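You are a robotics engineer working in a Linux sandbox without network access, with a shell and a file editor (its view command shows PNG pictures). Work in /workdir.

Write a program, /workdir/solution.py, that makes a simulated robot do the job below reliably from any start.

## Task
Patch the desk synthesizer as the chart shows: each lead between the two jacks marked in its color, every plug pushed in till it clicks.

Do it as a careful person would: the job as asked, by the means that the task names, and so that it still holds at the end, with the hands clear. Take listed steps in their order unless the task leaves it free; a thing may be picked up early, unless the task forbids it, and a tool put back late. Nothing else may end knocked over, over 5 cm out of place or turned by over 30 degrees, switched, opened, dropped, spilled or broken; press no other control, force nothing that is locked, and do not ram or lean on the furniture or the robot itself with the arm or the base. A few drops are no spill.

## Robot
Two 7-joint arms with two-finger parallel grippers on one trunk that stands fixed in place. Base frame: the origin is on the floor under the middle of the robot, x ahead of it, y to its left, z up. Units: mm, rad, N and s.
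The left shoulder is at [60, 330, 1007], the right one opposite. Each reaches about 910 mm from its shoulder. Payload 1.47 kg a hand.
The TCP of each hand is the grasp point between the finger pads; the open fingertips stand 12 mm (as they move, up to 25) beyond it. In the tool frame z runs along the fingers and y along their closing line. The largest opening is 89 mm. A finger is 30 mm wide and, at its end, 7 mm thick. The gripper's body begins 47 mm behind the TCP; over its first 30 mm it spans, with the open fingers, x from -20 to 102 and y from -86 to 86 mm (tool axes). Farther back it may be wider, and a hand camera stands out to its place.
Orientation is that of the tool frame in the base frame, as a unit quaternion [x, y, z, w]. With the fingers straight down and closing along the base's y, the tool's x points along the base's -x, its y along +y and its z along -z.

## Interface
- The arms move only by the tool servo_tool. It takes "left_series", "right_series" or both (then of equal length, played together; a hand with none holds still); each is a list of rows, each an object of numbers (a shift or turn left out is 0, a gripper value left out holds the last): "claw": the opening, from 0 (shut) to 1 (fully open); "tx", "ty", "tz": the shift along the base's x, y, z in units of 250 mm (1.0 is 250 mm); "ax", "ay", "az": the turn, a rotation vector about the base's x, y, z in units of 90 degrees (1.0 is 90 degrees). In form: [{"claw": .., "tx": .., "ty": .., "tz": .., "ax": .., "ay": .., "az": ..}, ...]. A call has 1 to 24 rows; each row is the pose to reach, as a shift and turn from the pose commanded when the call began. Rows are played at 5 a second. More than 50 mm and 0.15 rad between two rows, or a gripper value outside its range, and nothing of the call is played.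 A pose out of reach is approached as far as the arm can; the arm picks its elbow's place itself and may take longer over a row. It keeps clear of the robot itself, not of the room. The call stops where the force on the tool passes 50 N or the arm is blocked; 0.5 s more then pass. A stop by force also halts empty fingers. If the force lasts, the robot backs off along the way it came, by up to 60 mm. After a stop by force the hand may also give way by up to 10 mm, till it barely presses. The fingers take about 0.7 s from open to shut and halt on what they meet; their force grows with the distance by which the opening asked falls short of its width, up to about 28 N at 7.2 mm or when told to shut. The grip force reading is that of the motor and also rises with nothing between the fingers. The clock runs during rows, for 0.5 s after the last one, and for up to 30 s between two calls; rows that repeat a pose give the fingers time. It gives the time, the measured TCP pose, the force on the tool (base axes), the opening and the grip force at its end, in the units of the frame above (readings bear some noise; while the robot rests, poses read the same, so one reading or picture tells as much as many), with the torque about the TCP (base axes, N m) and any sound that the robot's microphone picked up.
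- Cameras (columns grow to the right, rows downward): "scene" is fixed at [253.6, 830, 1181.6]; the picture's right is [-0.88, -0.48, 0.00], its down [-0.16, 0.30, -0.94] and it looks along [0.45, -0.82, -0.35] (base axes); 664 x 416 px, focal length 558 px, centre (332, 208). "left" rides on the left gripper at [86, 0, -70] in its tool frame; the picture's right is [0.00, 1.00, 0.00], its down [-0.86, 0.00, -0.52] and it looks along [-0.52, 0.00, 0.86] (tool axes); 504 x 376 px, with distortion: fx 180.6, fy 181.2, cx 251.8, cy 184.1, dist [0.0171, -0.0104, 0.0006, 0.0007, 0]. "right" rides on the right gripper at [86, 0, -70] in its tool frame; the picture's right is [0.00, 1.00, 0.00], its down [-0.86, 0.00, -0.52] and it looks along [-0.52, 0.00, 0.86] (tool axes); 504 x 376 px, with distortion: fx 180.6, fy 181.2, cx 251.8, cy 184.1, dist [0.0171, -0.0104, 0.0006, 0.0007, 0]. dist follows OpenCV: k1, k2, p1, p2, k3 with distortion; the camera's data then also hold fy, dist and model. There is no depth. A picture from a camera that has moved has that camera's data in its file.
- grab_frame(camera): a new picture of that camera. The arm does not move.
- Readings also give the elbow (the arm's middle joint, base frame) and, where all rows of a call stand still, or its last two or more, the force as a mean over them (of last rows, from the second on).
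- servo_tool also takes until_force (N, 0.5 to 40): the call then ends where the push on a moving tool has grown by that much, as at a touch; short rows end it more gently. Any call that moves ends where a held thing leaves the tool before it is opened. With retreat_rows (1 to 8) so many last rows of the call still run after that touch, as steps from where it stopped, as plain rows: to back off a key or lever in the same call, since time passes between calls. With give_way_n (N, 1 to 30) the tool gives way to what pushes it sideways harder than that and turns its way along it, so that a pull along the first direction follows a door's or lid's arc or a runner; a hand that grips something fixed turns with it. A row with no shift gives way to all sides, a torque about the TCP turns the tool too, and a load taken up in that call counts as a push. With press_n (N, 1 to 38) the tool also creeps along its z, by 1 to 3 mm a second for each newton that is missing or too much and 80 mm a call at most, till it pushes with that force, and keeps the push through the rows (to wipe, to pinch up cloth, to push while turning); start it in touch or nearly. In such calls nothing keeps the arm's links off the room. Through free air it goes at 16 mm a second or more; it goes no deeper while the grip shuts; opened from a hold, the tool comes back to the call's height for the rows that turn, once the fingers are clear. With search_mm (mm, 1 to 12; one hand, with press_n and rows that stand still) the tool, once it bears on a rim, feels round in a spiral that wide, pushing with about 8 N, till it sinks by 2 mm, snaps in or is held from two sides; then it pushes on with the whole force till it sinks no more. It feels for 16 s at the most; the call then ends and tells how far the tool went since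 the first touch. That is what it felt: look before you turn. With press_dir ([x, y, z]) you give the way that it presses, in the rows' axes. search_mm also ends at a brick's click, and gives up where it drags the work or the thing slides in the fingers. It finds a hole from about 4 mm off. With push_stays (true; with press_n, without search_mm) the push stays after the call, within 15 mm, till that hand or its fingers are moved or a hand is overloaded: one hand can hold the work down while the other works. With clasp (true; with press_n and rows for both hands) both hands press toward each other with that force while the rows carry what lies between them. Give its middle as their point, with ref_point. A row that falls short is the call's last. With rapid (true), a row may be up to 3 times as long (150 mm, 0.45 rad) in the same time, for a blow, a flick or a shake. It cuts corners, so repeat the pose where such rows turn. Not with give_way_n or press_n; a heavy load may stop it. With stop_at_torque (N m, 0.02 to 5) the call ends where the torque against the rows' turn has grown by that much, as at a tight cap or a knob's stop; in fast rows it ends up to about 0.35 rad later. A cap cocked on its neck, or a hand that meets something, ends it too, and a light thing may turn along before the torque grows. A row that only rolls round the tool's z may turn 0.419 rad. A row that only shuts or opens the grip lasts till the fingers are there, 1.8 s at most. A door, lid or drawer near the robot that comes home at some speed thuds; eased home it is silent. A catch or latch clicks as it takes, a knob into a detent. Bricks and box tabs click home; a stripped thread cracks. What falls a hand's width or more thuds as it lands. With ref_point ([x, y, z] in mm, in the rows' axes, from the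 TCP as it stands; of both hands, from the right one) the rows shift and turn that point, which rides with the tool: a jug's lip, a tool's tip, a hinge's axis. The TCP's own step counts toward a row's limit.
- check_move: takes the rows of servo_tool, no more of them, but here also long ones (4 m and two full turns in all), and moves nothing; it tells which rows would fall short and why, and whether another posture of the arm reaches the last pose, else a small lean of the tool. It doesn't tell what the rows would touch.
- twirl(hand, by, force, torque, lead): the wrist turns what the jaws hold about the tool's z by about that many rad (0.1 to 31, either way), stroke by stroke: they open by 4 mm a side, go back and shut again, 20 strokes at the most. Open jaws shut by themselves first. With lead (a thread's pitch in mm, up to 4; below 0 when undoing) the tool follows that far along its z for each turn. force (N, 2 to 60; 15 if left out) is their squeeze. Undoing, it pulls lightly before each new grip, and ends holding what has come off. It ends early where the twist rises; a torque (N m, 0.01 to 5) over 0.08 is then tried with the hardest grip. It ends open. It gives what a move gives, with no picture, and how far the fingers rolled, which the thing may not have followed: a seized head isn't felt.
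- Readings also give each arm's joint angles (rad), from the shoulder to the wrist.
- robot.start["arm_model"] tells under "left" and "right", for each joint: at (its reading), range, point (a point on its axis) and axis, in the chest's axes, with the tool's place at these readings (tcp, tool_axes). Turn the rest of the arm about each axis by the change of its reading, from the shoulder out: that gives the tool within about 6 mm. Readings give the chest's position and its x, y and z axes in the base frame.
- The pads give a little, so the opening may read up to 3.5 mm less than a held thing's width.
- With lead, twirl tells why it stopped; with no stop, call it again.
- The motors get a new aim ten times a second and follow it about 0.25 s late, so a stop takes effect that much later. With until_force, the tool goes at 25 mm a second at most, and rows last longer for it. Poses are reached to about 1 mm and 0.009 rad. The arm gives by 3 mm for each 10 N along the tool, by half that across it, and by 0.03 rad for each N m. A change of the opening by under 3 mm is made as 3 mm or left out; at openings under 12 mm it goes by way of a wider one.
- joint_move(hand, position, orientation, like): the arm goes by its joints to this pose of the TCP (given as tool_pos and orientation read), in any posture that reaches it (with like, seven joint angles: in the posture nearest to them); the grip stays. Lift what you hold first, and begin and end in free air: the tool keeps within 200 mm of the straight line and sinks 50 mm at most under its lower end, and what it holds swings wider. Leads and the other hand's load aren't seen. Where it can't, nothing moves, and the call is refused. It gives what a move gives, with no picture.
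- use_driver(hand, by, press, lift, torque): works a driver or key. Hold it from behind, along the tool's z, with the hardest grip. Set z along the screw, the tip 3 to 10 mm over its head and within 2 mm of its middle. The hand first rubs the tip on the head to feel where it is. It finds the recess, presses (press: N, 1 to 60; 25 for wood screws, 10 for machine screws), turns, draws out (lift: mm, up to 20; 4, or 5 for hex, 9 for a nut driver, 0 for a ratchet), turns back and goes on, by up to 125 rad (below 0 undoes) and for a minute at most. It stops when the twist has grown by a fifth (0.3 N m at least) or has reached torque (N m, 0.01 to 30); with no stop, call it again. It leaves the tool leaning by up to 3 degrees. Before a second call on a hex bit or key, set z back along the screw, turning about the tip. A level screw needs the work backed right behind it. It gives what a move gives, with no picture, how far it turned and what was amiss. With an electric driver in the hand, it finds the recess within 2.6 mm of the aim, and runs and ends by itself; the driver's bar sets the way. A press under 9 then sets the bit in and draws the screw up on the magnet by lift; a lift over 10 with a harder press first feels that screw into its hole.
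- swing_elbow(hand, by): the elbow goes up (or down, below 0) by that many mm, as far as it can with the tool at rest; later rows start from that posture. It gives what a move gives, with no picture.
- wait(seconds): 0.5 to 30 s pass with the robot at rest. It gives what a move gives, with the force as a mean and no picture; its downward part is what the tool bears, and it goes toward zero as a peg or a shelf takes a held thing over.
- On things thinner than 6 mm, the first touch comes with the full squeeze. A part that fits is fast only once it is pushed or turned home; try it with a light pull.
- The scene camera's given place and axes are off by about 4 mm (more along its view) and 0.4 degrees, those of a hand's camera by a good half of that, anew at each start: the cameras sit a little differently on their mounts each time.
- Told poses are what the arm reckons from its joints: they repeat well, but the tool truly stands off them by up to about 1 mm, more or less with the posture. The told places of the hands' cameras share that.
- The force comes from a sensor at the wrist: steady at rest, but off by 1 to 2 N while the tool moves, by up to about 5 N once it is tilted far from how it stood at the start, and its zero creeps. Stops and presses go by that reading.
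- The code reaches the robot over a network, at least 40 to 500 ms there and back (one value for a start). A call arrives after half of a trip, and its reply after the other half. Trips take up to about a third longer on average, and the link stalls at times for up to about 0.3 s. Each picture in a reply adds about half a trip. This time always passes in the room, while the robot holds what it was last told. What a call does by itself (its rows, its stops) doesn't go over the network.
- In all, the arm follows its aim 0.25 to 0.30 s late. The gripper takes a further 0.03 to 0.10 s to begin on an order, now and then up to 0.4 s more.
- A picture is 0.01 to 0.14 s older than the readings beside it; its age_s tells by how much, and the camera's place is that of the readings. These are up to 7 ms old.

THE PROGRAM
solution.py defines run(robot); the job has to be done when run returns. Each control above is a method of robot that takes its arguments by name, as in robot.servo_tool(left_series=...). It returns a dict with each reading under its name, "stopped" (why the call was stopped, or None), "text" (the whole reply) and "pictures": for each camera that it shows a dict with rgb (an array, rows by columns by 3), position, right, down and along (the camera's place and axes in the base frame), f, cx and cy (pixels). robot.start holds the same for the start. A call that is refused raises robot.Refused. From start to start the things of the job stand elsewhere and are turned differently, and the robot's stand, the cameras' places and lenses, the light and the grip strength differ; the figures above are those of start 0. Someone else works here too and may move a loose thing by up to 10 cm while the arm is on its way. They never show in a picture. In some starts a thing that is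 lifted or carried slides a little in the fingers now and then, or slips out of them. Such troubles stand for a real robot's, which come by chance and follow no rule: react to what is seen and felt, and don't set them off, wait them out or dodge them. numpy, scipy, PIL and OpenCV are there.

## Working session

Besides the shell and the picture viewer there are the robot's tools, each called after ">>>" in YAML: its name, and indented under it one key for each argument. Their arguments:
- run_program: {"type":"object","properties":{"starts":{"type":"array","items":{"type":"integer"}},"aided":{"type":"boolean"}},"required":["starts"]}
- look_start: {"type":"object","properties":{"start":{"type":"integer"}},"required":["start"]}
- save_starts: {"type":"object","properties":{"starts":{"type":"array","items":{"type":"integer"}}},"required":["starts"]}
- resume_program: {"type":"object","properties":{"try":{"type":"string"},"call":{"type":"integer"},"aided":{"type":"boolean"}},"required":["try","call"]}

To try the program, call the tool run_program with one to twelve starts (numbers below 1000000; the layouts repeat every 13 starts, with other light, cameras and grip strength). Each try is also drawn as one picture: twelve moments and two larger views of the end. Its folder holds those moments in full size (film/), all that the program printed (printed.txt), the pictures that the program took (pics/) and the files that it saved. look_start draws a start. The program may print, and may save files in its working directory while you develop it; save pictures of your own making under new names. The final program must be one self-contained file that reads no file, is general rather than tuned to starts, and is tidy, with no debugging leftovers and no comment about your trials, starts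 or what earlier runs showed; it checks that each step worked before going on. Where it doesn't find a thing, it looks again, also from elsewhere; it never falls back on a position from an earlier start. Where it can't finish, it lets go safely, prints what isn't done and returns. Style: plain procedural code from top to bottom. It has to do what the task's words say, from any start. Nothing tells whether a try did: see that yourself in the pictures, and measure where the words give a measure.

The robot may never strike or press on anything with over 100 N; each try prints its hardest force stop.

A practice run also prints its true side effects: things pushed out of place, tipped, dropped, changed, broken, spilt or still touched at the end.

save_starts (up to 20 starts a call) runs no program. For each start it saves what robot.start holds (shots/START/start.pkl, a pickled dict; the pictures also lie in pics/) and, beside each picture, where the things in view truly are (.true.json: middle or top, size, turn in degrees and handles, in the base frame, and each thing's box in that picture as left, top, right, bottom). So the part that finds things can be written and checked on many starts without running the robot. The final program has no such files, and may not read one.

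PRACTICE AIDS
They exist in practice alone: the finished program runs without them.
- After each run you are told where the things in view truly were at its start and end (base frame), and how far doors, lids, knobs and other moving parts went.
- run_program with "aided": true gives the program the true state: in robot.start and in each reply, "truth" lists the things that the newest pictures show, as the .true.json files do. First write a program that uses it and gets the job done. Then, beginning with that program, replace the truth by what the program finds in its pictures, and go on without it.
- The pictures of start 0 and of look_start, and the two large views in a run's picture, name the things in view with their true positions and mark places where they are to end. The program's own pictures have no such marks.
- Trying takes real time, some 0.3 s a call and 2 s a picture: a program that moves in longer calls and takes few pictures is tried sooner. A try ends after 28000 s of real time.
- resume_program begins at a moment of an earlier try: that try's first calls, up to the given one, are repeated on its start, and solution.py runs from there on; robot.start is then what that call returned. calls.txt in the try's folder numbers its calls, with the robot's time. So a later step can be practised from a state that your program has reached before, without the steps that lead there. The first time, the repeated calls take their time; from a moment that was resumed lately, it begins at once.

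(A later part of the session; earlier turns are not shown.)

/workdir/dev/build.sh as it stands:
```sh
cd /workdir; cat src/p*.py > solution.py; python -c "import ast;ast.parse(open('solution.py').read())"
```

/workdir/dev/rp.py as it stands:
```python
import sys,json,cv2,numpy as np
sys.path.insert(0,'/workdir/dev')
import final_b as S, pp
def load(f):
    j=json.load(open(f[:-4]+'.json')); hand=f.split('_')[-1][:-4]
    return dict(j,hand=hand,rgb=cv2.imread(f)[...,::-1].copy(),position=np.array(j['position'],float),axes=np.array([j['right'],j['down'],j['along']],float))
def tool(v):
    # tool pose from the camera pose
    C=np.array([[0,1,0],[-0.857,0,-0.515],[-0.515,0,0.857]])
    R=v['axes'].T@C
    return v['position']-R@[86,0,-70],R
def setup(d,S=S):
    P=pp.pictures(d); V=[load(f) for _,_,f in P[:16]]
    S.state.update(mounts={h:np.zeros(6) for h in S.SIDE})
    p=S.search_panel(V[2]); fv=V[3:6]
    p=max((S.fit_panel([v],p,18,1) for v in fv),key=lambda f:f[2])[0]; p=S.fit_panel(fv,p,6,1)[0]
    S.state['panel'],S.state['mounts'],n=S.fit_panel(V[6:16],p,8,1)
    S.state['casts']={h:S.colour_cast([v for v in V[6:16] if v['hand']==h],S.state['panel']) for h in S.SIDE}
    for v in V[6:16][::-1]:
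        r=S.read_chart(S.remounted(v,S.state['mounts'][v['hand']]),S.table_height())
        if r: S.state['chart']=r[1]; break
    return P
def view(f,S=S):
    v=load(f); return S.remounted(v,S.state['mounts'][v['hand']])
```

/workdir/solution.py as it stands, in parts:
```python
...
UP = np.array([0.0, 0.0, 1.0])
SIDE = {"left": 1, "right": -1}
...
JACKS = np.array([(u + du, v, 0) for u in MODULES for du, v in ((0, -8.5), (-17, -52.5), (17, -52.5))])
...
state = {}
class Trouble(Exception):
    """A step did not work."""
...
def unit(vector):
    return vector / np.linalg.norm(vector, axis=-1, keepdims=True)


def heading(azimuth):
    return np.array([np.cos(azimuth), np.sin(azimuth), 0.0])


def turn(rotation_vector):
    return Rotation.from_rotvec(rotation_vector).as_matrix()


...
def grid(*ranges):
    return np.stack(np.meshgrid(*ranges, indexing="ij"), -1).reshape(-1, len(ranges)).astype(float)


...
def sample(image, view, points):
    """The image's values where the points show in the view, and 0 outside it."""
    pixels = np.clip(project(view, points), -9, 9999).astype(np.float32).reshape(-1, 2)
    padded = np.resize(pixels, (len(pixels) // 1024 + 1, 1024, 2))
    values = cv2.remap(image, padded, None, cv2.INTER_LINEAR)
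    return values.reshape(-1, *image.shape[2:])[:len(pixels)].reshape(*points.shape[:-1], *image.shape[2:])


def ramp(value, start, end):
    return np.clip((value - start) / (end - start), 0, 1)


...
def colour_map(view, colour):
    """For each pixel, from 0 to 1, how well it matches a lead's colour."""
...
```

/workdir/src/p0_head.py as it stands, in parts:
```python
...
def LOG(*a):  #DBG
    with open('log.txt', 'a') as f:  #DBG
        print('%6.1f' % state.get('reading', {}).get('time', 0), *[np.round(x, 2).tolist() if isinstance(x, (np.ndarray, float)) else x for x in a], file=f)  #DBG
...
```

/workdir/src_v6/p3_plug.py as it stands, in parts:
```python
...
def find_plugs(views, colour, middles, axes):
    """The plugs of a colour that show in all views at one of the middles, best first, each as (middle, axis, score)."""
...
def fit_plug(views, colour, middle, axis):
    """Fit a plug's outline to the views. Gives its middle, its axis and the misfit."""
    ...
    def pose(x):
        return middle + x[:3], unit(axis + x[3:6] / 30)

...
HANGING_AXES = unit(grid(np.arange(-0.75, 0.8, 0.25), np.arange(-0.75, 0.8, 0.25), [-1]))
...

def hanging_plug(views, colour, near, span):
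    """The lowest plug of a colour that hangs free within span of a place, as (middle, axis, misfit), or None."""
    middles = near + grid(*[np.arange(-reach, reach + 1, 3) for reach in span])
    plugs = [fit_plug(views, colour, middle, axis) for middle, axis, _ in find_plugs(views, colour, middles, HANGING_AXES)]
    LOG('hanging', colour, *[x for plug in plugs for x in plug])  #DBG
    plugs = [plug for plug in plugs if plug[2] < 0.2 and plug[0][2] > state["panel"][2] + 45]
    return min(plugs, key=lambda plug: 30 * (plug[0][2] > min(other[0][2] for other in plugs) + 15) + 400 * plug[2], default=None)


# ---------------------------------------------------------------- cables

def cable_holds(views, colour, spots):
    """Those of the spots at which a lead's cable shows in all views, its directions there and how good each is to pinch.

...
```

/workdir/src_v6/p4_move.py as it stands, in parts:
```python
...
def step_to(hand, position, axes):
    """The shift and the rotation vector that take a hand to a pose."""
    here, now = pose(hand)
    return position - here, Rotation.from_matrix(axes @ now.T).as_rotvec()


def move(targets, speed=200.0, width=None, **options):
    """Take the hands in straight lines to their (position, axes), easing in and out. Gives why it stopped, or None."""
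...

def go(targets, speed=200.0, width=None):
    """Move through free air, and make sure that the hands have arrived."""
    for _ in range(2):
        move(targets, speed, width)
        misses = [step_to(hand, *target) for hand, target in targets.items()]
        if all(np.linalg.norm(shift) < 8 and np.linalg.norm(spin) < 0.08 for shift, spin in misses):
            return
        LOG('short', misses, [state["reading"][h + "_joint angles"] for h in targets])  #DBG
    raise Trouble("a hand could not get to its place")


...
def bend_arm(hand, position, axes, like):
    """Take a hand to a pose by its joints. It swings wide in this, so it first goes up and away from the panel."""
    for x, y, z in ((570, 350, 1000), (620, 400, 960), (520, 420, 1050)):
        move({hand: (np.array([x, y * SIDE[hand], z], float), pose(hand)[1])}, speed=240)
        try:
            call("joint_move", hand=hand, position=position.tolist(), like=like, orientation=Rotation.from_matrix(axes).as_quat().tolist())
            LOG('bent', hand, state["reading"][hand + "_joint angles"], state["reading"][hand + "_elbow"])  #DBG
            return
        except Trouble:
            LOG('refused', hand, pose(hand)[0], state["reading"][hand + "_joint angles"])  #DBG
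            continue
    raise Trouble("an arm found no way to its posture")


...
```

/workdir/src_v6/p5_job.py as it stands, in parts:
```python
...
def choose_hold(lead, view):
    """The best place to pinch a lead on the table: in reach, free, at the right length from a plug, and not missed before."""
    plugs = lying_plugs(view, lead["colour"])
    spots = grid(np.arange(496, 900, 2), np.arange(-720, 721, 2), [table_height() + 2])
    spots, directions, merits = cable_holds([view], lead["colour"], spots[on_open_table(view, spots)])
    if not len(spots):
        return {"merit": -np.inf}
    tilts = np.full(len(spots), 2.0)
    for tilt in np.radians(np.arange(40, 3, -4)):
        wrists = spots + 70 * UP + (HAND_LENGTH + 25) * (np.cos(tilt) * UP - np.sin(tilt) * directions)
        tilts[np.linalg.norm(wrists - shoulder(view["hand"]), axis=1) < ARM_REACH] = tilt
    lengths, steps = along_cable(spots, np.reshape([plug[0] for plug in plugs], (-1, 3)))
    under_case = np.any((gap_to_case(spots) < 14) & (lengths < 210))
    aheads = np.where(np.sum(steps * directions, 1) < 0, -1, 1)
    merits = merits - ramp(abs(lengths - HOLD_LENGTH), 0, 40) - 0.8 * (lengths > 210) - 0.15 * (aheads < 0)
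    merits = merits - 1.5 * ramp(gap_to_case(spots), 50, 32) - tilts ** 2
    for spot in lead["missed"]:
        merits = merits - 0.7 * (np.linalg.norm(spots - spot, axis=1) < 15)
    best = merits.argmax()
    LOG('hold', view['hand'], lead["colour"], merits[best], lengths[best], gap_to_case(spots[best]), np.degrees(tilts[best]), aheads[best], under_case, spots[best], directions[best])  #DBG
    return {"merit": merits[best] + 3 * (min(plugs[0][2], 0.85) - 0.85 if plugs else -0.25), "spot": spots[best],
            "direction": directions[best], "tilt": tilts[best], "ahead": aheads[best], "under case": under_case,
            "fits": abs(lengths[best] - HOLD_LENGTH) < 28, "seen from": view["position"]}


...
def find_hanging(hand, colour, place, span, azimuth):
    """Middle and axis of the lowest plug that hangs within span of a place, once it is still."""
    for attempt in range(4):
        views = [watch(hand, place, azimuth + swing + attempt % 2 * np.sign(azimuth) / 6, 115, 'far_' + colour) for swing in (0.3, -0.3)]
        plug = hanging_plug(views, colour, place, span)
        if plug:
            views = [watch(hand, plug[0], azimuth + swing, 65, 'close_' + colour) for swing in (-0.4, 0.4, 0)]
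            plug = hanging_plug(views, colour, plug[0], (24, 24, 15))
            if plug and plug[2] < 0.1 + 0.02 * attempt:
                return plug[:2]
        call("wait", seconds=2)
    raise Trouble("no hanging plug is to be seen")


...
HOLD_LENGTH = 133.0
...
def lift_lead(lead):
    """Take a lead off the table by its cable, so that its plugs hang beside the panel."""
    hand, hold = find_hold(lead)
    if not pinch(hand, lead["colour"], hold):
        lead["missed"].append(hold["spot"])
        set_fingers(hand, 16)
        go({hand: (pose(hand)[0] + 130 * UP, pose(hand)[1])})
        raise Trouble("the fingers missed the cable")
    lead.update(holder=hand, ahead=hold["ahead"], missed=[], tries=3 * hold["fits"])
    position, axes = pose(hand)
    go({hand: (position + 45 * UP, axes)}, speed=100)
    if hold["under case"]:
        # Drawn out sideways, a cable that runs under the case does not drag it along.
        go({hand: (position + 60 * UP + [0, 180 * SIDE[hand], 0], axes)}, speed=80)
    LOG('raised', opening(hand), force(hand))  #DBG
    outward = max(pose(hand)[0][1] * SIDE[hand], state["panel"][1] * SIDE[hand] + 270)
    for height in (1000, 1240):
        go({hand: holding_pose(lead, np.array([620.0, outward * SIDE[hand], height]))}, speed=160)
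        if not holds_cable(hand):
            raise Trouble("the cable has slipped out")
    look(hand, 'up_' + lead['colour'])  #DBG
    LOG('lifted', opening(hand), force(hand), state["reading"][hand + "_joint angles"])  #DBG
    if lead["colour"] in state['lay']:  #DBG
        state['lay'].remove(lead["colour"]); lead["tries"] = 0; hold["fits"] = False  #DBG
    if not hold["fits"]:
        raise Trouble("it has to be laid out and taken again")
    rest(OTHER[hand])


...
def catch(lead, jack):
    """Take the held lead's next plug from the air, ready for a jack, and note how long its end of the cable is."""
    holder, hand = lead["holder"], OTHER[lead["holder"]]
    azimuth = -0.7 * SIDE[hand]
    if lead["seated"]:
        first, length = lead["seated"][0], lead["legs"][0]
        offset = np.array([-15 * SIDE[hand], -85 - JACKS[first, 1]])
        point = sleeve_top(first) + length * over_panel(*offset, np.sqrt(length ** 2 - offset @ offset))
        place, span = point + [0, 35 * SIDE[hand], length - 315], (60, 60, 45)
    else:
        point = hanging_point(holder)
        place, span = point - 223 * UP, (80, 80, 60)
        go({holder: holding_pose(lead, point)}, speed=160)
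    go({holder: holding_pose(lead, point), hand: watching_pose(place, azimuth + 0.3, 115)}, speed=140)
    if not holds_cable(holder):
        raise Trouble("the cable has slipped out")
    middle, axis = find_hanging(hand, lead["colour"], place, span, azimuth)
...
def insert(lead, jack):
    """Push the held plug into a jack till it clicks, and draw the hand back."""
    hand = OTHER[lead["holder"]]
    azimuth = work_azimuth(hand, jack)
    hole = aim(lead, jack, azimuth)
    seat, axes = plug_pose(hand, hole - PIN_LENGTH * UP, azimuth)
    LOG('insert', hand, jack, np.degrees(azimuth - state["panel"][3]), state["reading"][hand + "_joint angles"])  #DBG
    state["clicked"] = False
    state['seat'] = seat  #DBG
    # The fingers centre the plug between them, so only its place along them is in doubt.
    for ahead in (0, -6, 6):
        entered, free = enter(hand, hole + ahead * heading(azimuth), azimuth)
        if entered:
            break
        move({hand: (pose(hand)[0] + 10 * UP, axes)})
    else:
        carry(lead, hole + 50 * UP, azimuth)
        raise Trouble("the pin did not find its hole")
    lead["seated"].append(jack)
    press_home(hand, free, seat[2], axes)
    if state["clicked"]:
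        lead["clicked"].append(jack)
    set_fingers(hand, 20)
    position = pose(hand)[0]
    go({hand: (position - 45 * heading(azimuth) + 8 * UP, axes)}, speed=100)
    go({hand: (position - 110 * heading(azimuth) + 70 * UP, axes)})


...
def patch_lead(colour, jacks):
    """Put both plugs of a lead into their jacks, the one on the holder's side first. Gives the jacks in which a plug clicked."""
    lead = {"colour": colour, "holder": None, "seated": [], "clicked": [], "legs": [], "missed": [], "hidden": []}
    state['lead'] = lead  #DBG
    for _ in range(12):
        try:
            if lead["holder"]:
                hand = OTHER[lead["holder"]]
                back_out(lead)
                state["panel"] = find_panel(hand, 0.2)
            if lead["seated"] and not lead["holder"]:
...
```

```bash
cd /workdir && cp -r src src_v7 && python - <<'E'
import re
def sub(f,a,b):
    s=open(f).read(); assert s.count(a)==1,(f,a,s.count(a)); open(f,'w').write(s.replace(a,b))
sub('src/p3_plug.py',"unit(axis + x[3:6] / 30)","unit(axis + np.cross(axis, x[3:6]) / 30)")
sub('src/p3_plug.py',"""    plugs = [fit_plug(views, colour, middle, axis) for middle, axis, _ in find_plugs(views, colour, middles, HANGING_AXES)]
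""","""    lowest = state["panel"][2] + 45
    plugs = find_plugs(views, colour, middles[middles[:, 2] > lowest - 10], HANGING_AXES)
    plugs = [fit_plug(views, colour, middle, axis) for middle, axis, _ in plugs]
""")
sub('src/p3_plug.py',"""plug[2] < 0.2 and plug[0][2] > state["panel"][2] + 45]""","""plug[2] < 0.2 and plug[0][2] > lowest and plug[1][2] < -0.4]""")
sub('src/p4_move.py','''def go(targets, speed=200.0, width=None):
    """Move through free air, and make sure that the hands have arrived."""
    for _ in range(2):
        move(targets, speed, width)
        misses = [step_to(hand, *target) for hand, target in targets.items()]
        if all(np.linalg.norm(shift) < 8 and np.linalg.norm(spin) < 0.08 for shift, spin in misses):
            return
        LOG('short', misses, [state["reading"][h + "_joint angles"] for h in targets])  #DBG
''','''def go(targets, speed=200.0, width=None, slack=8.0):
    """Move through free air, and make sure that the hands have arrived. A move that ends short is repeated while it gains."""
    before = np.inf
    for _ in range(6):
        move(targets, speed, width)
        steps = [step_to(hand, *target) for hand, target in targets.items()]
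        miss = max(max(np.linalg.norm(shift), 100 * np.linalg.norm(spin)) for shift, spin in steps)
        if miss < slack:
            return
        LOG('short', steps, [state["reading"][h + "_joint angles"] for h in targets])  #DBG
        if miss > before - 5:
            break
        before = miss
''')
sub('src/p4_move.py','''        move({hand: (np.array([x, y * SIDE[hand], z], float), pose(hand)[1])}, speed=240)
        try:
''','''        try:
            go({hand: (np.array([x, y * SIDE[hand], z], float), pose(hand)[1])}, speed=240, slack=60)
''')
sub('src/p5_job.py','''    go({hand: (position - 110 * heading(azimuth) + 70 * UP, axes)})
''','''    # Turned inward on its way back, the hand keeps its wrist clear of the trunk.
    inward = turn(UP * SIDE[hand] * min(-0.6 - SIDE[hand] * azimuth, 0))
    go({hand: (position - (120 + JACKS[jack, 1]) * heading(azimuth) + 70 * UP, inward @ axes)})
''')
sub('src/p5_job.py',"place, span = point + [0, 35 * SIDE[hand], length - 315], (60, 60, 45)","place, span = point + [0, 35 * SIDE[hand], -110], (66, 66, 66)")
sub('src/p5_job.py','''        lead["tries"] = 0
        raise Trouble("it has to be laid out and taken again")
    # At''','''        lead.update(tries=0, length=np.clip(lead["length"] + 10 * np.sign(length - 200), HOLD_LENGTH - 20, HOLD_LENGTH + 10))
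        raise Trouble("it has to be laid out and taken again")
    # At''')
sub('src/p5_job.py',"ramp(abs(lengths - HOLD_LENGTH), 0, 40)",'ramp(abs(lengths - lead["length"]), 0, 40)')
sub('src/p5_job.py',"abs(lengths[best] - HOLD_LENGTH) < 28",'abs(lengths[best] - lead["length"]) < 28')
sub('src/p5_job.py','''lead = {"colour": colour, "holder": None, "seated": [], "clicked": [], "legs": [], "missed": [], "hidden": []}''',
 '''lead = {"colour": colour, "holder": None, "length": HOLD_LENGTH, "seated": [], "clicked": [], "legs": [], "missed": [], "hidden": []}''')
E
sed -i 's/lead\["length"\]/lead["hold"]/g; s/tries=0, length=/tries=0, hold=/; s/"length": HOLD_LENGTH/"hold": HOLD_LENGTH/' src/p5_job.py; grep -n 'lead\["hold"\]\|"hold":\|hold=' src/p5_job.py
python dev/strip.py; cp solution.py dev/final_c.py
cat > dev/second.py <<'E'
# replay every second-plug far pair with the new search
import sys,glob; sys.path.insert(0,'/workdir/dev')
import rp,pp,numpy as np, final_c as S
from multiprocessing import Pool
np.set_printoptions(precision=2,suppress=True,linewidth=220)
def one(d):
    out=[]
    P=rp.setup(d,S); T=[]
    for n,t,f in P:
        v=rp.load(f) ; p,R=rp.tool(v); z=R[:,2]; T.append((n,f,v['hand'],p,np.arctan2(z[1],z[0]),np.degrees(np.arccos(-z[2]))))
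    cen=lambda T,dist: T[3]+dist*S.heading(T[4])-(10+.25*dist)*S.UP
    for i in range(16,len(T)-1):
        a,b=T[i],T[i+1]
        if a[2]==b[2] and abs(a[5]-80)<2 and abs(b[5]-80)<2 and abs(a[4]-b[4]-0.6)<0.05 and np.linalg.norm(cen(a,115)-cen(b,115))<8 and a[3][2]<1000:
            old=cen(a,115); final=None
            if i+4<len(T) and abs(T[i+4][5]-80)<2 and np.linalg.norm(cen(T[i+2],65)-cen(T[i+4],65))<6: final=cen(T[i+4],65)
            # old z = top + L' + L - 315
            top=S.state['panel'][2]+36; L=(old[2]-top+315)/2+4
            place=np.append(old[:2],top+L-8-110)
            views=[rp.view(a[1],S),rp.view(b[1],S)]
            res={}
            for c in S.HUES:
                if final is not None and min(S.sample(S.colour_map(v,c),v,final[None])[0] for v in views)<0.3 and c!='red': continue
                if final is None and c!='red': continue
                middles=place+S.grid(*[np.arange(-66,67,3)]*3)
                pl=[S.fit_plug(views,c,m,ax) for m,ax,_ in S.find_plugs(views,c,middles[middles[:,2]>S.state['panel'][2]+35],S.HANGING_AXES)]
                if pl: res[c]=(pl,S.hanging_plug(views,c,place,(66,66,66)))
            if not res: out.append(f'{d[-12:]} {a[0]} NONE final {final}'); continue
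            c=min(res,key=lambda c:min(np.linalg.norm(p[0]-(final if final is not None else place)) for p in res[c][0]))
            pl,ch=res[c]
            err=None if final is None or ch is None else np.linalg.norm(ch[0]-final)
            out.append(f"{d[-12:]} {a[0]} {c} err {err if err is None else round(err,1)} "+' | '.join(f'{(p[0]-place).round()} {p[1][2]:.2f} {p[2]:.3f}{"*" if ch is not None and np.allclose(p[0],ch[0]) else ""}' for p in pl))
    return out
if __name__=='__main__':
    with Pool(6) as pool:
        for o in pool.imap(one,sorted(glob.glob('/workdir/runs/047_*')+glob.glob('/workdir/runs/041_*'))): print('\n'.join(o),flush=True)
E
nproc; OMP_NUM_THREADS=1 timeout 560 python dev/second.py > v/second.txt; wc -l v/second.txt; grep -v 'err [0-2]\.[0-9] [^|]*$' v/second.txt
```

```text
86:    merits = merits - ramp(abs(lengths - lead["hold"]), 0, 40) - 0.8 * (lengths > 210) - 0.15 * (aheads < 0)
94:            "fits": abs(lengths[best] - lead["hold"]) < 28, "seen from": view["position"]}
339:        lead.update(tries=0, hold=np.clip(lead["hold"] + 10 * np.sign(length - 200), HOLD_LENGTH - 20, HOLD_LENGTH + 10))
524:    lead = {"colour": colour, "holder": None, "hold": HOLD_LENGTH, "seated": [], "clicked": [], "legs": [], "missed": [], "hidden": []}
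1168 lines; longest 139
2
189 v/second.txt
041_start100 97 green err 1.0 [10. -1. -9.] -0.99 0.053 | [10. -2. -9.] -1.00 0.016*
041_start100 194 blue err 7.7 [ 8. -5. -1.] -0.98 0.068 | [ 9. -5. -0.] -0.98 0.025*
041_start100 295 red err 0.1 [ 9. -4.  1.] -0.98 0.036 | [ 9. -4.  1.] -0.97 0.021*
041_start100 397 yellow err 1.3 [12.  5.  5.] -0.98 0.059 | [12.  5.  5.] -0.98 0.039*
041_start100 488 purple err 0.9 [9. 8. 7.] -0.99 0.027* | [9. 8. 7.] -0.99 0.062
041_start100 580 orange err 1.9 [ 6.  5. -7.] -0.99 0.058* | [ 6.  5. -7.] -0.99 0.080
041_start101 198 blue err 0.8 [ 1. -3. -9.] -1.00 0.047 | [ 0. -2. -9.] -0.99 0.036*
041_start101 296 red err 1.6 [ 6. -1.  0.] -0.99 0.061* | [ 6. -1.  0.] -0.99 0.073
041_start101 393 yellow err 1.2 [12.  3.  9.] -0.98 0.042* | [ 51. -47. -43.] -0.99 0.446
041_start101 489 purple err 1.3 [10.  3. -1.] -0.99 0.030 | [ 9.  4. -1.] -1.00 0.015*
041_start101 584 orange err 1.0 [ 4. -2.  4.] -0.98 0.061* | [19. 60. 11.] -0.86 0.153
041_start102 96 green err 0.4 [10. -3.  6.] -0.98 0.051* | [10. -3.  6.] -0.98 0.077
041_start102 192 blue err 1.3 [ 8. -2.  5.] -0.97 0.103 | [3. 1. 3.] -0.63 0.028*
041_start102 300 red err 1.4 [ 7. -2. -4.] -0.99 0.055 | [ 7. -3. -4.] -1.00 0.026*
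041_start102 408 yellow err 1.3 [ 10.   2. -11.] -0.99 0.026* | [ 10.   2. -11.] -0.99 0.045
041_start102 504 purple err 1.2 [10.  8.  3.] -0.99 0.065 | [8. 9. 2.] -0.97 0.031*
041_start102 596 orange err 0.6 [ 6. -4. 16.] -0.97 0.045 | [ 5. -5. 17.] -0.99 0.023*
041_start103 98 green err 1.1 [ 9. -2.  1.] -0.99 0.081 | [ 9. -2.  0.] -0.99 0.016*
041_start103 189 blue err 1.4 [3. 6. 4.] -0.99 0.075 | [2. 6. 4.] -1.00 0.023*
041_start103 283 red err 1.7 [ 7. -6.  6.] -0.98 0.037 | [ 7. -6.  6.] -0.99 0.022*
041_start103 377 yellow err 26.8 [13.  2. -5.] -0.99 0.047* | [ 28.  -3. -27.] -0.76 0.125
041_start103 472 purple err 1.0 [-3. 19. 37.] -0.95 0.027 | [-3. 19. 37.] -0.96 0.019*
041_start103 564 orange err 1.6 [ 4. -7. 15.] -0.98 0.068* | [ 4. -7. 15.] -0.98 0.095
041_start104 100 green err 0.9 [ 5. -9.  7.] -0.99 0.047 | [ 5. -9.  7.] -0.99 0.021*
041_start104 192 blue err 0.9 [  1.  -7. -14.] -0.99 0.042* | [  1.  -7. -14.] -0.99 0.073
041_start104 287 red err 1.8 [ 4. -6. -1.] -0.99 0.097 | [ 4. -6. -1.] -0.99 0.041*
041_start104 377 yellow err 1.1 [11.  7. -7.] -0.99 0.040 | [11.  7. -8.] -0.98 0.033*
041_start104 484 purple err 0.4 [ 8.  0. -5.] -0.99 0.029* | [ 8.  0. -5.] -0.99 0.043
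041_start104 578 orange err 2.1 [ 8. -2. -7.] -0.99 0.066 | [ 5. -3. -5.] -0.92 0.045*
041_start105 102 green err 1.9 [ 7.  6. -0.] -0.99 0.078 | [5. 5. 0.] -0.94 0.022*
041_start105 195 blue err 0.2 [5. 8. 3.] -0.99 0.052 | [5. 9. 4.] -0.99 0.025*
041_start105 288 red err 0.7 [14. -5.  7.] -0.98 0.032 | [14. -5.  6.] -0.99 0.020*
041_start105 383 yellow err 0.7 [11.  4. -5.] -0.99 0.037* | [11.  4. -7.] -1.00 0.051
041_start105 479 purple err 1.4 [ 9.  4. -2.] -0.99 0.051* | [ 9.  4. -2.] -0.99 0.068
041_start105 577 orange err 0.8 [ 2. -2.  9.] -0.98 0.091* | [ 60.  82. -79.] -0.98 0.447
041_start106 146 green err 1.5 [12. -6. -7.] -0.99 0.031 | [11. -6. -8.] -0.99 0.009*
041_start106 239 blue err 2.7 [ 10.  -6. -11.] -0.99 0.054 | [ 10.  -7. -12.] -0.96 0.023*
041_start106 332 red err 2.1 [ 6. -8.  6.] -0.98 0.056 | [ 6. -8.  6.] -0.99 0.026*
041_start106 430 yellow err 1.6 [12.  7. -1.] -0.99 0.069* | [ 18.   5. -14.] -0.75 0.089
041_start106 525 purple err 1.9 [ 8.  0. -3.] -0.99 0.032 | [ 7.  0. -4.] -1.00 0.014*
041_start106 620 orange err 1.2 [ 7. -6.  3.] -0.98 0.050 | [ 7. -6.  2.] -0.98 0.019*
041_start107 199 blue err 1.3 [8. 6. 8.] -0.98 0.054 | [8. 6. 8.] -0.98 0.015*
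041_start107 291 red err 1.7 [ 10. -10.   8.] -0.99 0.036* | [ 10. -10.   8.] -0.99 0.048
041_start107 389 yellow err 0.8 [15.  7. -4.] -0.98 0.074* | [16.  7. -8.] -0.91 0.084
041_start107 482 purple err 0.2 [5. 4. 7.] -0.99 0.084 | [3. 5. 7.] -0.86 0.037*
041_start107 574 orange err 1.3 [ 8. -8.  8.] -0.99 0.041* | [22. 65. 14.] -0.91 0.135
041_start108 99 green err 1.8 [ 8. -5.  2.] -0.99 0.040 | [ 7. -5.  2.] -0.99 0.011*
041_start108 190 blue err 4.7 [-10.   2. -12.] -0.89 0.087 | [-13.   3. -10.] -0.92 0.043*
041_start108 286 red err 1.1 [2. 2. 1.] -0.99 0.057* | [3. 2. 0.] -0.99 0.073
041_start108 380 yellow err 0.5 [ 14.  -1. -10.] -0.99 0.037* | [ 26.  -5. -26.] -0.75 0.172
041_start108 477 purple err 0.9 [ 9.  1. -4.] -0.99 0.048* | [ 9.  1. -4.] -0.99 0.062
041_start108 567 orange err 0.7 [ 9.  4. -4.] -0.98 0.058 | [ 9.  4. -4.] -0.97 0.020*
041_start109 96 green err 0.4 [ 3. -8. 17.] -0.97 0.041* | [ 59.  68. -64.] -0.68 0.447
041_start109 193 blue err 1.3 [ 7.  2. -2.] -0.99 0.030 | [ 7.  2. -3.] -0.98 0.011*
041_start109 338 red err 1.2 [ 17. -19.  36.] -0.95 0.037 | [ 17. -19.  37.] -0.95 0.036*
041_start109 432 yellow err 0.4 [11.  1.  0.] -0.99 0.060* | [15.  1. -8.] -0.92 0.098
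041_start109 528 purple err 1.1 [27. 18. 35.] -0.89 0.034 | [27. 18. 34.] -0.89 0.021*
041_start109 625 orange err 1.0 [21. -7. 10.] -0.98 0.043 | [21. -8.  9.] -0.98 0.026*
041_start110 106 green err 1.3 [12. -8.  6.] -0.99 0.031 | [12. -8.  5.] -0.99 0.013*
041_start110 202 blue err 1.2 [ 8.  6. -3.] -0.98 0.054* | [ 8.  6. -3.] -0.98 0.102
041_start110 295 red err 1.9 [ 7.  1. -4.] -0.99 0.071 | [ 7.  1. -4.] -0.99 0.065*
041_start110 392 yellow err 0.6 [12.  2. 13.] -0.97 0.025* | [12.  2. 13.] -0.97 0.025
041_start110 489 purple err 0.8 [10.  1. -9.] -1.00 0.030 | [ 10.   2. -10.] -0.99 0.014*
041_start110 587 orange err 3.8 [ 7. -9.  5.] -0.98 0.092 | [  3. -11.   6.] -0.91 0.042*
041_start111 102 green err 1.5 [16. -3.  1.] -0.98 0.023* | [16. -3.  1.] -0.98 0.040
041_start111 203 blue err 1.6 [10.  3.  2.] -0.99 0.043 | [10.  3.  2.] -0.99 0.014*
041_start111 297 red err 1.6 [  9. -11.  -1.] -0.99 0.035 | [  9. -11.  -1.] -1.00 0.023*
041_start111 397 yellow err 0.8 [ 13.  -1. -10.] -0.99 0.040* | [ 26.  -5. -27.] -0.72 0.174
041_start111 489 purple err 0.9 [7. 2. 2.] -0.99 0.038* | [7. 2. 2.] -0.99 0.058
041_start111 591 orange err 0.8 [10. -6.  1.] -0.99 0.049 | [10. -6.  1.] -1.00 0.022*
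047_start200 104 green err 1.4 [  5. -11.   8.] -0.97 0.057* | [  5. -11.   8.] -0.98 0.072
047_start200 203 blue err 2.3 [3. 2. 2.] -0.99 0.093 | [3. 3. 1.] -0.92 0.039*
047_start200 298 red err 1.2 [ 13. -20.  34.] -0.97 0.038 | [ 13. -20.  34.] -0.97 0.021*
047_start200 394 yellow err 1.0 [10. -0. -1.] -0.99 0.053* | [ 16.  -2. -15.] -0.84 0.093
047_start200 493 purple err 0.7 [ -8.   1. -17.] -0.92 0.049* | [ 29. -56. -85.] -1.00 0.170
047_start200 608 orange err 0.3 [32. -0. -4.] -0.98 0.037* | [32. -0. -4.] -0.99 0.046
047_start201 107 green err 1.8 [ 10. -13.   5.] -0.99 0.038 | [ 10. -13.   4.] -0.99 0.009*
047_start201 198 blue err 0.9 [ 6.  5. -2.] -0.97 0.120* | [ 6.  5. -2.] -0.97 0.146
047_start201 293 red err 0.8 [ 6. -2. -3.] -0.99 0.038* | [ 6. -2. -3.] -0.99 0.076
047_start201 393 yellow err 0.8 [12.  2. 15.] -0.97 0.043 | [13.  2. 14.] -0.97 0.036*
047_start201 491 purple err 1.3 [9. 3. 1.] -0.99 0.035 | [9. 3. 0.] -0.99 0.018*
047_start201 589 orange err 1.5 [ 8. -7.  8.] -0.98 0.064 | [ 8. -8.  8.] -0.99 0.028*
047_start202 97 green err 1.8 [11. -2. 20.] -0.97 0.037 | [10. -3. 20.] -0.97 0.022*
047_start202 190 blue err 1.5 [13.  4.  1.] -0.99 0.038* | [12.  4.  2.] -0.99 0.059
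047_start202 286 red err None [ 11. -16.  32.] -0.97 0.037 | [ 11. -17.  32.] -0.97 0.023*
047_start202 291 red err None [ 10. -16.  32.] -0.97 0.049 | [ 10. -17.  32.] -0.97 0.020*
047_start202 296 red err None [ 11. -15.  32.] -0.97 0.042 | [ 11. -15.  31.] -0.97 0.025*
047_start202 301 red err None [ 12. -17.  32.] -0.97 0.040 | [ 11. -18.  32.] -0.97 0.018*
047_start202 320 red err None [ 11. -16.  31.] -0.97 0.036* | [ 32.  52. -76.] -1.00 0.089
047_start202 325 red err None [ 11. -16.  31.] -0.97 0.039 | [ 11. -16.  31.] -0.97 0.021*
047_start202 330 red err None [ 11. -15.  31.] -0.96 0.048 | [ 11. -15.  31.] -0.97 0.023*
047_start202 335 red err None [ 10. -17.  32.] -0.97 0.036* | [ 29.  52. -18.] -0.97 0.141
047_start202 354 red err None [ 12. -14.  31.] -0.97 0.040 | [ 12. -14.  31.] -0.97 0.025*
047_start202 359 red err None [ 11. -16.  32.] -0.97 0.039 | [ 11. -16.  32.] -0.97 0.022*
047_start202 364 red err None [ 11. -16.  32.] -0.97 0.033 | [ 11. -16.  32.] -0.97 0.020*
047_start202 369 red err None [ 10. -16.  32.] -0.97 0.039* | [ 31.  53. -78.] -1.00 0.073
047_start202 388 red err None [ 11. -16.  31.] -0.97 0.039 | [ 11. -16.  31.] -0.97 0.024*
047_start202 393 red err None [ 10. -15.  31.] -0.97 0.037 | [ 10. -15.  31.] -0.97 0.017*
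047_start202 398 red err None [ 11. -15.  30.] -0.97 0.037 | [ 11. -15.  30.] -0.97 0.021*
047_start202 403 red err None [ 10. -15.  31.] -0.97 0.043* | [ 30.  53. -77.] -1.00 0.070
047_start202 422 red err None [ 10. -16.  32.] -0.97 0.045 | [ 10. -16.  31.] -0.97 0.022*
047_start202 427 red err None [ 10. -16.  32.] -0.97 0.037 | [ 10. -16.  32.] -0.97 0.016*
047_start202 432 red err None [ 10. -16.  32.] -0.97 0.040 | [ 10. -16.  32.] -0.97 0.025*
047_start202 437 red err None [ 10. -16.  32.] -0.97 0.039 | [ 10. -16.  32.] -0.97 0.015*
047_start202 456 red err None [ 11. -16.  32.] -0.97 0.044 | [ 11. -16.  32.] -0.97 0.022*
047_start202 461 red err None [ 11. -15.  32.] -0.97 0.038 | [ 11. -16.  32.] -0.97 0.017*
047_start202 466 red err None [ 10. -15.  32.] -0.97 0.039 | [ 10. -15.  31.] -0.97 0.023*
047_start202 471 red err None [ 11. -16.  32.] -0.97 0.040 | [ 11. -16.  32.] -0.97 0.019*
047_start202 490 red err None [ 10. -17.  32.] -0.97 0.038* | [ 31.  52. -75.] -1.00 0.088
047_start202 495 red err None [ 10. -15.  31.] -0.97 0.042 | [ 10. -15.  31.] -0.98 0.017*
047_start202 500 red err None [ 10. -15.  31.] -0.97 0.040 | [ 10. -15.  31.] -0.97 0.021*
047_start202 505 red err None [  9. -16.  32.] -0.97 0.033* | [ 30.  53. -76.] -1.00 0.082
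047_start202 524 red err None [ 11. -17.  31.] -0.97 0.033 | [ 11. -17.  31.] -0.97 0.019*
047_start202 529 red err None [ 10. -17.  31.] -0.97 0.041 | [ 10. -17.  32.] -0.97 0.014*
047_start202 534 red err 2.0 [ 10. -15.  31.] -0.97 0.037* | [ 28.  55. -14.] -0.97 0.125
047_start203 144 green err 0.8 [ 14. -20.  27.] -0.97 0.041 | [ 15. -20.  27.] -0.97 0.040*
047_start203 237 blue err 2.2 [12. -2.  5.] -0.99 0.036* | [12. -2.  5.] -0.99 0.052
047_start203 495 red err None [ 14. -19.  37.] -0.95 0.041* | [ 33.  51. -10.] -0.87 0.129
047_start203 500 red err 84.7 [ 13. -19.  38.] -0.95 0.056 | [ 13. -18.  37.] -0.93 0.027*
047_start203 511 red err None [ 13. -18.  37.] -0.94 0.043 | [ 13. -18.  36.] -0.93 0.021*
047_start203 516 red err None [ 12. -18.  38.] -0.95 0.063* | [ 12. -18.  38.] -0.94 0.086
047_start203 535 red err 85.6 [ 14. -17.  37.] -0.94 0.035* | [ 14. -17.  37.] -0.94 0.044
047_start203 546 red err None [ 12. -18.  37.] -0.94 0.053 | [ 12. -18.  36.] -0.94 0.024*
047_start203 551 red err None [ 13. -16.  36.] -0.94 0.038* | [ 13. -16.  36.] -0.94 0.045
047_start203 556 red err None [ 12. -17.  37.] -0.94 0.057* | [ 12. -18.  40.] -0.96 0.149
047_start203 575 red err None [ 13. -18.  37.] -0.94 0.039* | [ 13. -18.  37.] -0.94 0.047
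047_start203 580 red err None [ 12. -18.  38.] -0.94 0.066* | [ 13. -19.  38.] -0.96 0.119
047_start203 585 red err None [ 13. -17.  37.] -0.94 0.035* | [ 13. -17.  37.] -0.94 0.041
047_start203 590 red err None [ 13. -18.  38.] -0.94 0.064 | [ 13. -18.  37.] -0.91 0.021*
047_start203 609 red err None [ 12. -17.  37.] -0.94 0.038* | [ 12. -17.  37.] -0.94 0.044
047_start203 614 red err None [ 12. -17.  37.] -0.94 0.059* | [ 11. -18.  39.] -0.96 0.122
047_start203 619 red err None [ 12. -17.  37.] -0.94 0.041* | [ 12. -18.  37.] -0.94 0.046
047_start203 624 red err None [ 11. -18.  37.] -0.94 0.049* | [ 11. -18.  37.] -0.95 0.100
047_start203 643 red err 2.8 [ 12. -17.  36.] -0.93 0.040 | [ 32.  48. -16.] -0.93 0.114*
047_start203 654 red err None [ 12. -16.  37.] -0.94 0.064* | [ 34.  47. -78.] -1.00 0.069
047_start203 659 red err None [ 16. -13.  33.] -0.93 0.044* | [ 16. -13.  33.] -0.92 0.045
047_start203 664 red err None [ 11. -13.  34.] -0.93 0.053 | [ 10. -13.  33.] -0.89 0.018*
047_start203 683 red err 1.1 [  9. -12.  30.] -0.92 0.034* | [  9. -12.  30.] -0.92 0.064
047_start203 782 yellow err 1.7 [14.  1. -3.] -0.98 0.046* | [14.  1. -5.] -0.95 0.075
047_start203 877 purple err 1.7 [9. 5. 3.] -0.99 0.031* | [9. 5. 3.] -0.99 0.038
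047_start203 969 orange err 0.4 [-3. -0. -7.] -0.99 0.064* | [32. 65.  8.] -0.90 0.167
047_start203 980 orange err 1.1 [-3.  0. -5.] -0.99 0.064* | [ 2.  6. 29.] -0.97 0.280
047_start204 99 green err 1.0 [10. -8.  2.] -0.99 0.037 | [10. -8.  2.] -0.99 0.009*
047_start204 193 blue err 0.7 [ 6. -3. -6.] -0.99 0.047 | [ 6. -4. -6.] -0.97 0.028*
047_start204 286 red err 0.8 [10. -5.  6.] -0.98 0.032 | [ 9. -5.  6.] -0.99 0.015*
047_start204 381 yellow err 0.7 [13.  7. -3.] -0.99 0.056* | [ 19.   6. -13.] -0.86 0.098
047_start204 477 purple err 0.9 [5. 3. 3.] -0.99 0.056 | [4. 3. 3.] -0.98 0.033*
047_start204 572 orange err 2.5 [ 8. -2.  6.] -0.98 0.059 | [ 5. -4.  7.] -0.92 0.031*
047_start205 194 blue err 2.0 [ 8. -4. -9.] -0.99 0.049 | [ 8. -4. -9.] -0.98 0.027*
047_start205 287 red err 1.1 [ 4. -6.  7.] -0.99 0.048* | [ 4. -6.  7.] -0.99 0.063
047_start205 384 yellow err 2.1 [12.  3.  7.] -0.98 0.049 | [13.  3.  7.] -0.98 0.048*
047_start205 476 purple err 0.2 [ 7.  3. -4.] -0.98 0.049* | [ 7.  3. -4.] -0.99 0.064
047_start205 571 orange err 1.0 [ 4. -3.  4.] -0.96 0.086 | [ 3. -4.  3.] -0.96 0.028*
047_start206 97 green err 1.4 [10. -1.  2.] -0.99 0.049 | [ 9. -2.  1.] -0.99 0.013*
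047_start206 191 blue err 0.4 [16.  7. 11.] -0.98 0.043* | [16.  7. 11.] -0.98 0.048
047_start206 309 red err 2.0 [ 9. -3.  1.] -0.99 0.064 | [ 9. -3. -0.] -1.00 0.037*
047_start206 408 yellow err 1.0 [ 8.  2. -6.] -0.99 0.021* | [ 8.  2. -7.] -0.99 0.037
047_start206 535 purple err 1.0 [ 6. -1.  6.] -0.99 0.061 | [ 5. -0.  6.] -0.96 0.030*
047_start206 624 orange err 1.7 [ 7. -4. 17.] -0.97 0.048 | [ 7. -4. 17.] -0.95 0.017*
047_start207 102 green err 0.9 [ 8. -5.  1.] -0.98 0.071 | [ 8. -5.  0.] -0.99 0.012*
047_start207 200 blue err 1.2 [11.  0.  1.] -0.99 0.077 | [11.  0.  1.] -0.99 0.021*
047_start207 302 red err 2.1 [ 8. -3. -9.] -0.98 0.100 | [ 8. -3. -9.] -0.94 0.048*
047_start207 401 yellow err 0.7 [12.  1. -5.] -0.99 0.042* | [13.  1. -6.] -0.98 0.052
047_start207 500 purple err 0.8 [-2. 21. 36.] -0.95 0.029 | [-3. 21. 36.] -0.96 0.018*
047_start207 589 orange err 2.0 [ 4. -6. 14.] -0.98 0.054* | [ 4. -6. 14.] -0.97 0.084
047_start208 103 green err 1.0 [ 6. -8.  3.] -0.99 0.052* | [ 6. -9.  3.] -0.99 0.063
047_start208 188 blue err 1.4 [ 1. -1.  4.] -1.00 0.069 | [-2.  0.  3.] -0.81 0.028*
047_start208 285 red err 6.5 [  2. -11.   9.] -0.98 0.088* | [  2. -11.   9.] -0.98 0.097
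047_start208 380 yellow err 1.3 [ 8.  4. -1.] -0.99 0.043* | [ 12.   3. -10.] -0.90 0.077
047_start208 474 purple err 0.7 [13.  2. -2.] -0.99 0.040* | [13.  2. -2.] -0.99 0.056
047_start208 564 orange err 1.2 [ 8. -7.  4.] -0.99 0.057* | [21. 59. 10.] -0.93 0.123
047_start209 100 green err 2.9 [ 5.  5. -1.] -0.99 0.049* | [ 5.  5. -1.] -0.99 0.056
047_start209 210 blue err 1.8 [ 6.  6. -2.] -0.99 0.067 | [ 7.  5. -2.] -0.95 0.027*
047_start209 312 red err 1.1 [ 15.   3. -10.] -0.99 0.036 | [ 14.   3. -11.] -0.98 0.023*
047_start209 424 yellow err 1.8 [6. 7. 5.] -0.98 0.063* | [6. 7. 5.] -0.98 0.093
047_start209 521 purple err 2.0 [10.  7.  1.] -0.99 0.083 | [ 6. 10.  4.] -0.88 0.023*
047_start209 613 orange err 1.5 [ 9. -2. -4.] -1.00 0.032* | [ 8. -2. -3.] -0.99 0.046
047_start210 161 green err 1.2 [13. -0. -0.] -0.99 0.085 | [13.  0. -0.] -0.98 0.029*
047_start210 257 blue err 1.3 [-1. -2. -5.] -1.00 0.040 | [-1. -3. -6.] -0.99 0.022*
047_start210 359 red err 6.7 [ 5. -7.  3.] -0.96 0.102 | [ -2. -10.   4.] -0.62 0.050*
047_start210 457 yellow err 0.6 [ 15.   1. -11.] -0.99 0.065* | [ 22.   0. -23.] -0.76 0.100
047_start210 557 purple err 1.5 [ 8. -0. -3.] -0.99 0.037 | [ 8.  0. -3.] -1.00 0.022*
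047_start210 649 orange err 0.6 [ 4. -7. 14.] -0.98 0.080* | [ 2. -8. 15.] -0.96 0.097
047_start212 100 green err 1.5 [ 6. -5.  1.] -0.98 0.057 | [ 5. -5.  1.] -0.98 0.019*
047_start212 195 blue err 1.7 [ -7.  -2. -19.] -0.90 0.079* | [ -1.  -5. -24.] -0.87 0.133
047_start212 290 red err 2.1 [8. 2. 1.] -0.99 0.076* | [ 60.  78. -71.] -0.99 0.499
047_start212 384 yellow err 1.6 [ 9. -0. -5.] -1.00 0.034* | [ 8. -1. -5.] -0.99 0.042
047_start212 482 purple err 2.4 [8. 1. 1.] -0.99 0.055* | [2. 6. 9.] -0.97 0.065
047_start212 574 orange err 1.1 [7. 1. 1.] -0.98 0.086* | [24. 66. 13.] -0.88 0.161
```

```bash
cd /workdir && cat > dev/closefit.py <<'E'
import sys,glob,pickle; sys.path.insert(0,'/workdir/dev')
import rp,pp,numpy as np, final_c as S
from multiprocessing import Pool
def one(d):
    out=[]
    P=rp.setup(d,S); T=[]
    for n,t,f in P:
        v=rp.load(f) ; p,R=rp.tool(v); z=R[:,2]; T.append((n,f,v['hand'],p,np.arctan2(z[1],z[0]),np.degrees(np.arccos(-z[2]))))
    cen=lambda T,dist: T[3]+dist*S.heading(T[4])-(10+.25*dist)*S.UP
    for i in range(16,len(T)-2):
        a,b,c=T[i:i+3]
        if a[2]==b[2]==c[2] and all(abs(x[5]-80)<2 for x in (a,b,c)) and abs(b[4]-a[4]-0.8)<0.06 and abs(b[4]-c[4]-0.4)<0.06:
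            near=cen(c,65); views=[rp.view(x[1],S) for x in (a,b,c)]
            middles=near+S.grid(np.arange(-24,25,3),np.arange(-24,25,3),np.arange(-15,16,3))
            best=None
            for col in S.HUES:
                f=S.find_plugs(views,col,middles,S.HANGING_AXES)
                if f and (best is None or f[0][2]>best[1][0][2]): best=(col,f)
            if best is None: out.append((d[-12:],a[0],None,[],None)); continue
            col,f=best
            pl=[S.fit_plug(views,col,m,ax) for m,ax,_ in f]
            out.append((d[-12:],a[0],col,pl,S.fit_plug(views,col,*pl[0][:2])))
    return out
if __name__=='__main__':
    with Pool(2) as pool:
        R=sum(pool.map(one,sorted(glob.glob('/workdir/runs/047_*')+glob.glob('/workdir/runs/041_*'))),[])
    pickle.dump(R,open('/workdir/v/close.pkl','wb'))
E
OMP_NUM_THREADS=1 timeout 570 python dev/closefit.py; cat > dev/closesum.py <<'E'
import pickle,numpy as np
np.set_printoptions(precision=2,suppress=True,linewidth=200)
R=pickle.load(open('/workdir/v/close.pkl','rb')); print(len(R),sum(r[2] is None for r in R))
R=[r for r in R if r[2]]
m=np.array([r[3][0][2] for r in R]); print('first misfit',np.percentile(m,[5,50,90,95,99,100]).round(3), (m>0.1).sum())
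ang=lambda a,b: np.degrees(np.arccos(min(1,a@b)))
print('refit', np.percentile([[np.linalg.norm(r[4][0]-r[3][0][0]),ang(r[4][1],r[3][0][1]),r[4][2]] for r in R],[50,95,99,100],axis=0))
n=0
for d,c,col,pl,re in R:
    two=len(pl)>1 and pl[1][2]<pl[0][2]
    n+=two
    if pl[0][2]>0.1 or (two and (ang(pl[0][1],pl[1][1])>10 or np.linalg.norm(pl[0][0]-pl[1][0])>3)):
        print(d,c,col,'%.3f'%pl[0][2],pl[0][1], *( ['| %.3f'%pl[1][2],pl[1][0]-pl[0][0],round(ang(pl[0][1],pl[1][1]))] if len(pl)>1 else []))
print(n)
E
python dev/closesum.py
```

```text
290 3
first misfit [0.02 0.03 0.06 0.07 0.09 0.12] 2
refit [[0.04 0.27 0.04]
 [0.27 1.09 0.07]
 [0.65 2.1  0.09]
 [0.75 2.59 0.11]]
047_start203 973 orange 0.107 [-0.04 -0.08 -1.  ] | 0.113 [ 1.07  0.94 -1.09] 1
047_start203 984 orange 0.119 [-0.04 -0.11 -0.99]
20
```

```bash
cd /workdir && python - <<'E'
def sub(f,a,b):
    s=open(f).read(); assert s.count(a)==1,(f,a,s.count(a)); open(f,'w').write(s.replace(a,b))
s=open('src/p3_plug.py').read()
i=s.index('def hanging_plug'); j=s.index('# ---------------------------------------------------------------- cables')
s=s[:i]+'''def hanging_plug(views, colour, near, span):
    """The lowest plug of a colour that hangs free within span of a place, as (middle, axis, misfit), or None."""
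    middles = near + grid(*[np.arange(-reach, reach + 1, 3) for reach in span])
    plugs = []
    for guess, axis, _ in find_plugs(views, colour, middles[middles[:, 2] > state["panel"][2] + 40], HANGING_AXES):
        middle, axis, misfit = fit_plug(views, colour, guess, axis)
        LOG('hanging', colour, middle, axis, misfit, middle - guess)  #DBG
        if misfit < 0.2 and np.linalg.norm(middle - guess) < 15 and axis[2] < -0.4:
            plugs.append((middle, axis, misfit))
    return min(plugs, key=lambda plug: 30 * (plug[0][2] > min(other[0][2] for other in plugs) + 15) + 400 * plug[2], default=None)


'''+s[j:]
open('src/p3_plug.py','w').write(s)
sub('src/p5_job.py',"-110], (66, 66, 66)","-108], (54, 42, 63)")
sub('src/p5_job.py',"point + [0, 35 * SIDE[hand], -108]","point + [6, 35 * SIDE[hand], -108]")
sub('src/p5_job.py',"plug = hanging_plug(views, colour, place, span)","plug = hanging_plug(views, colour, place, np.add(span, 9 * attempt))")
E
python dev/strip.py; cp solution.py dev/final_c.py
cat > dev/far.py <<'E'
# replay every far pair (first and second plugs) with the new search; report those that disagree with the close fit
import sys,glob,pickle; sys.path.insert(0,'/workdir/dev')
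import rp,pp,numpy as np, final_c as S
from multiprocessing import Pool
np.set_printoptions(precision=1,suppress=True,linewidth=220)
C={(r[0],r[1]):r for r in pickle.load(open('/workdir/v/close.pkl','rb'))}
def one(d):
    out=[]
    P=rp.setup(d,S); T=[]
    for n,t,f in P:
        v=rp.load(f) ; p,R=rp.tool(v); z=R[:,2]; T.append((n,f,v['hand'],p,np.arctan2(z[1],z[0]),np.degrees(np.arccos(-z[2]))))
    cen=lambda T,dist: T[3]+dist*S.heading(T[4])-(10+.25*dist)*S.UP
    for i in range(16,len(T)-2):
        a,b=T[i],T[i+1]
        r=C.get((d[-12:],T[i+2][0]))
        if r is None or r[2] is None: continue
        old=cen(a,115); views=[rp.view(a[1],S),rp.view(b[1],S)]
        if a[3][2]<1000:
            top=S.state['panel'][2]+36; L=(old[2]-top+315)/2+4
            place,span=np.array([old[0]+6,old[1],top+L-8-108]),(54,42,63)
        else: place,span=old,(80,80,60)
        ch=S.hanging_plug(views,r[2],place,span)
        out.append((d[-12:],a[0],r[2],a[3][2]<1000,None if ch is None else ch[0]-r[3][0][0],r[3][0][0]-place))
    return out
if __name__=='__main__':
    with Pool(2) as pool:
        R=sum(pool.map(one,sorted(glob.glob('/workdir/runs/047_*')+glob.glob('/workdir/runs/041_*'))),[])
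    print(len(R))
    for r in R:
        if r[4] is None or np.linalg.norm(r[4])>5: print(*r)
    for s in (False,True): print(np.percentile([r[5] for r in R if r[3]==s],[0,50,100],axis=0))
E
OMP_NUM_THREADS=1 timeout 570 python dev/far.py
```

```text
1169 lines; longest 139
287
[[-17.  -32.1 -36.1]
 [  7.   -0.8  -7.2]
 [ 35.3  34.4  54.2]]
[[-18.1 -19.9 -21.2]
 [  1.8  -0.4  -1. ]
 [ 25.3  21.2  35.6]]
```

```bash
cd /workdir && sh dev/build.sh
```

```text
(no output)
```

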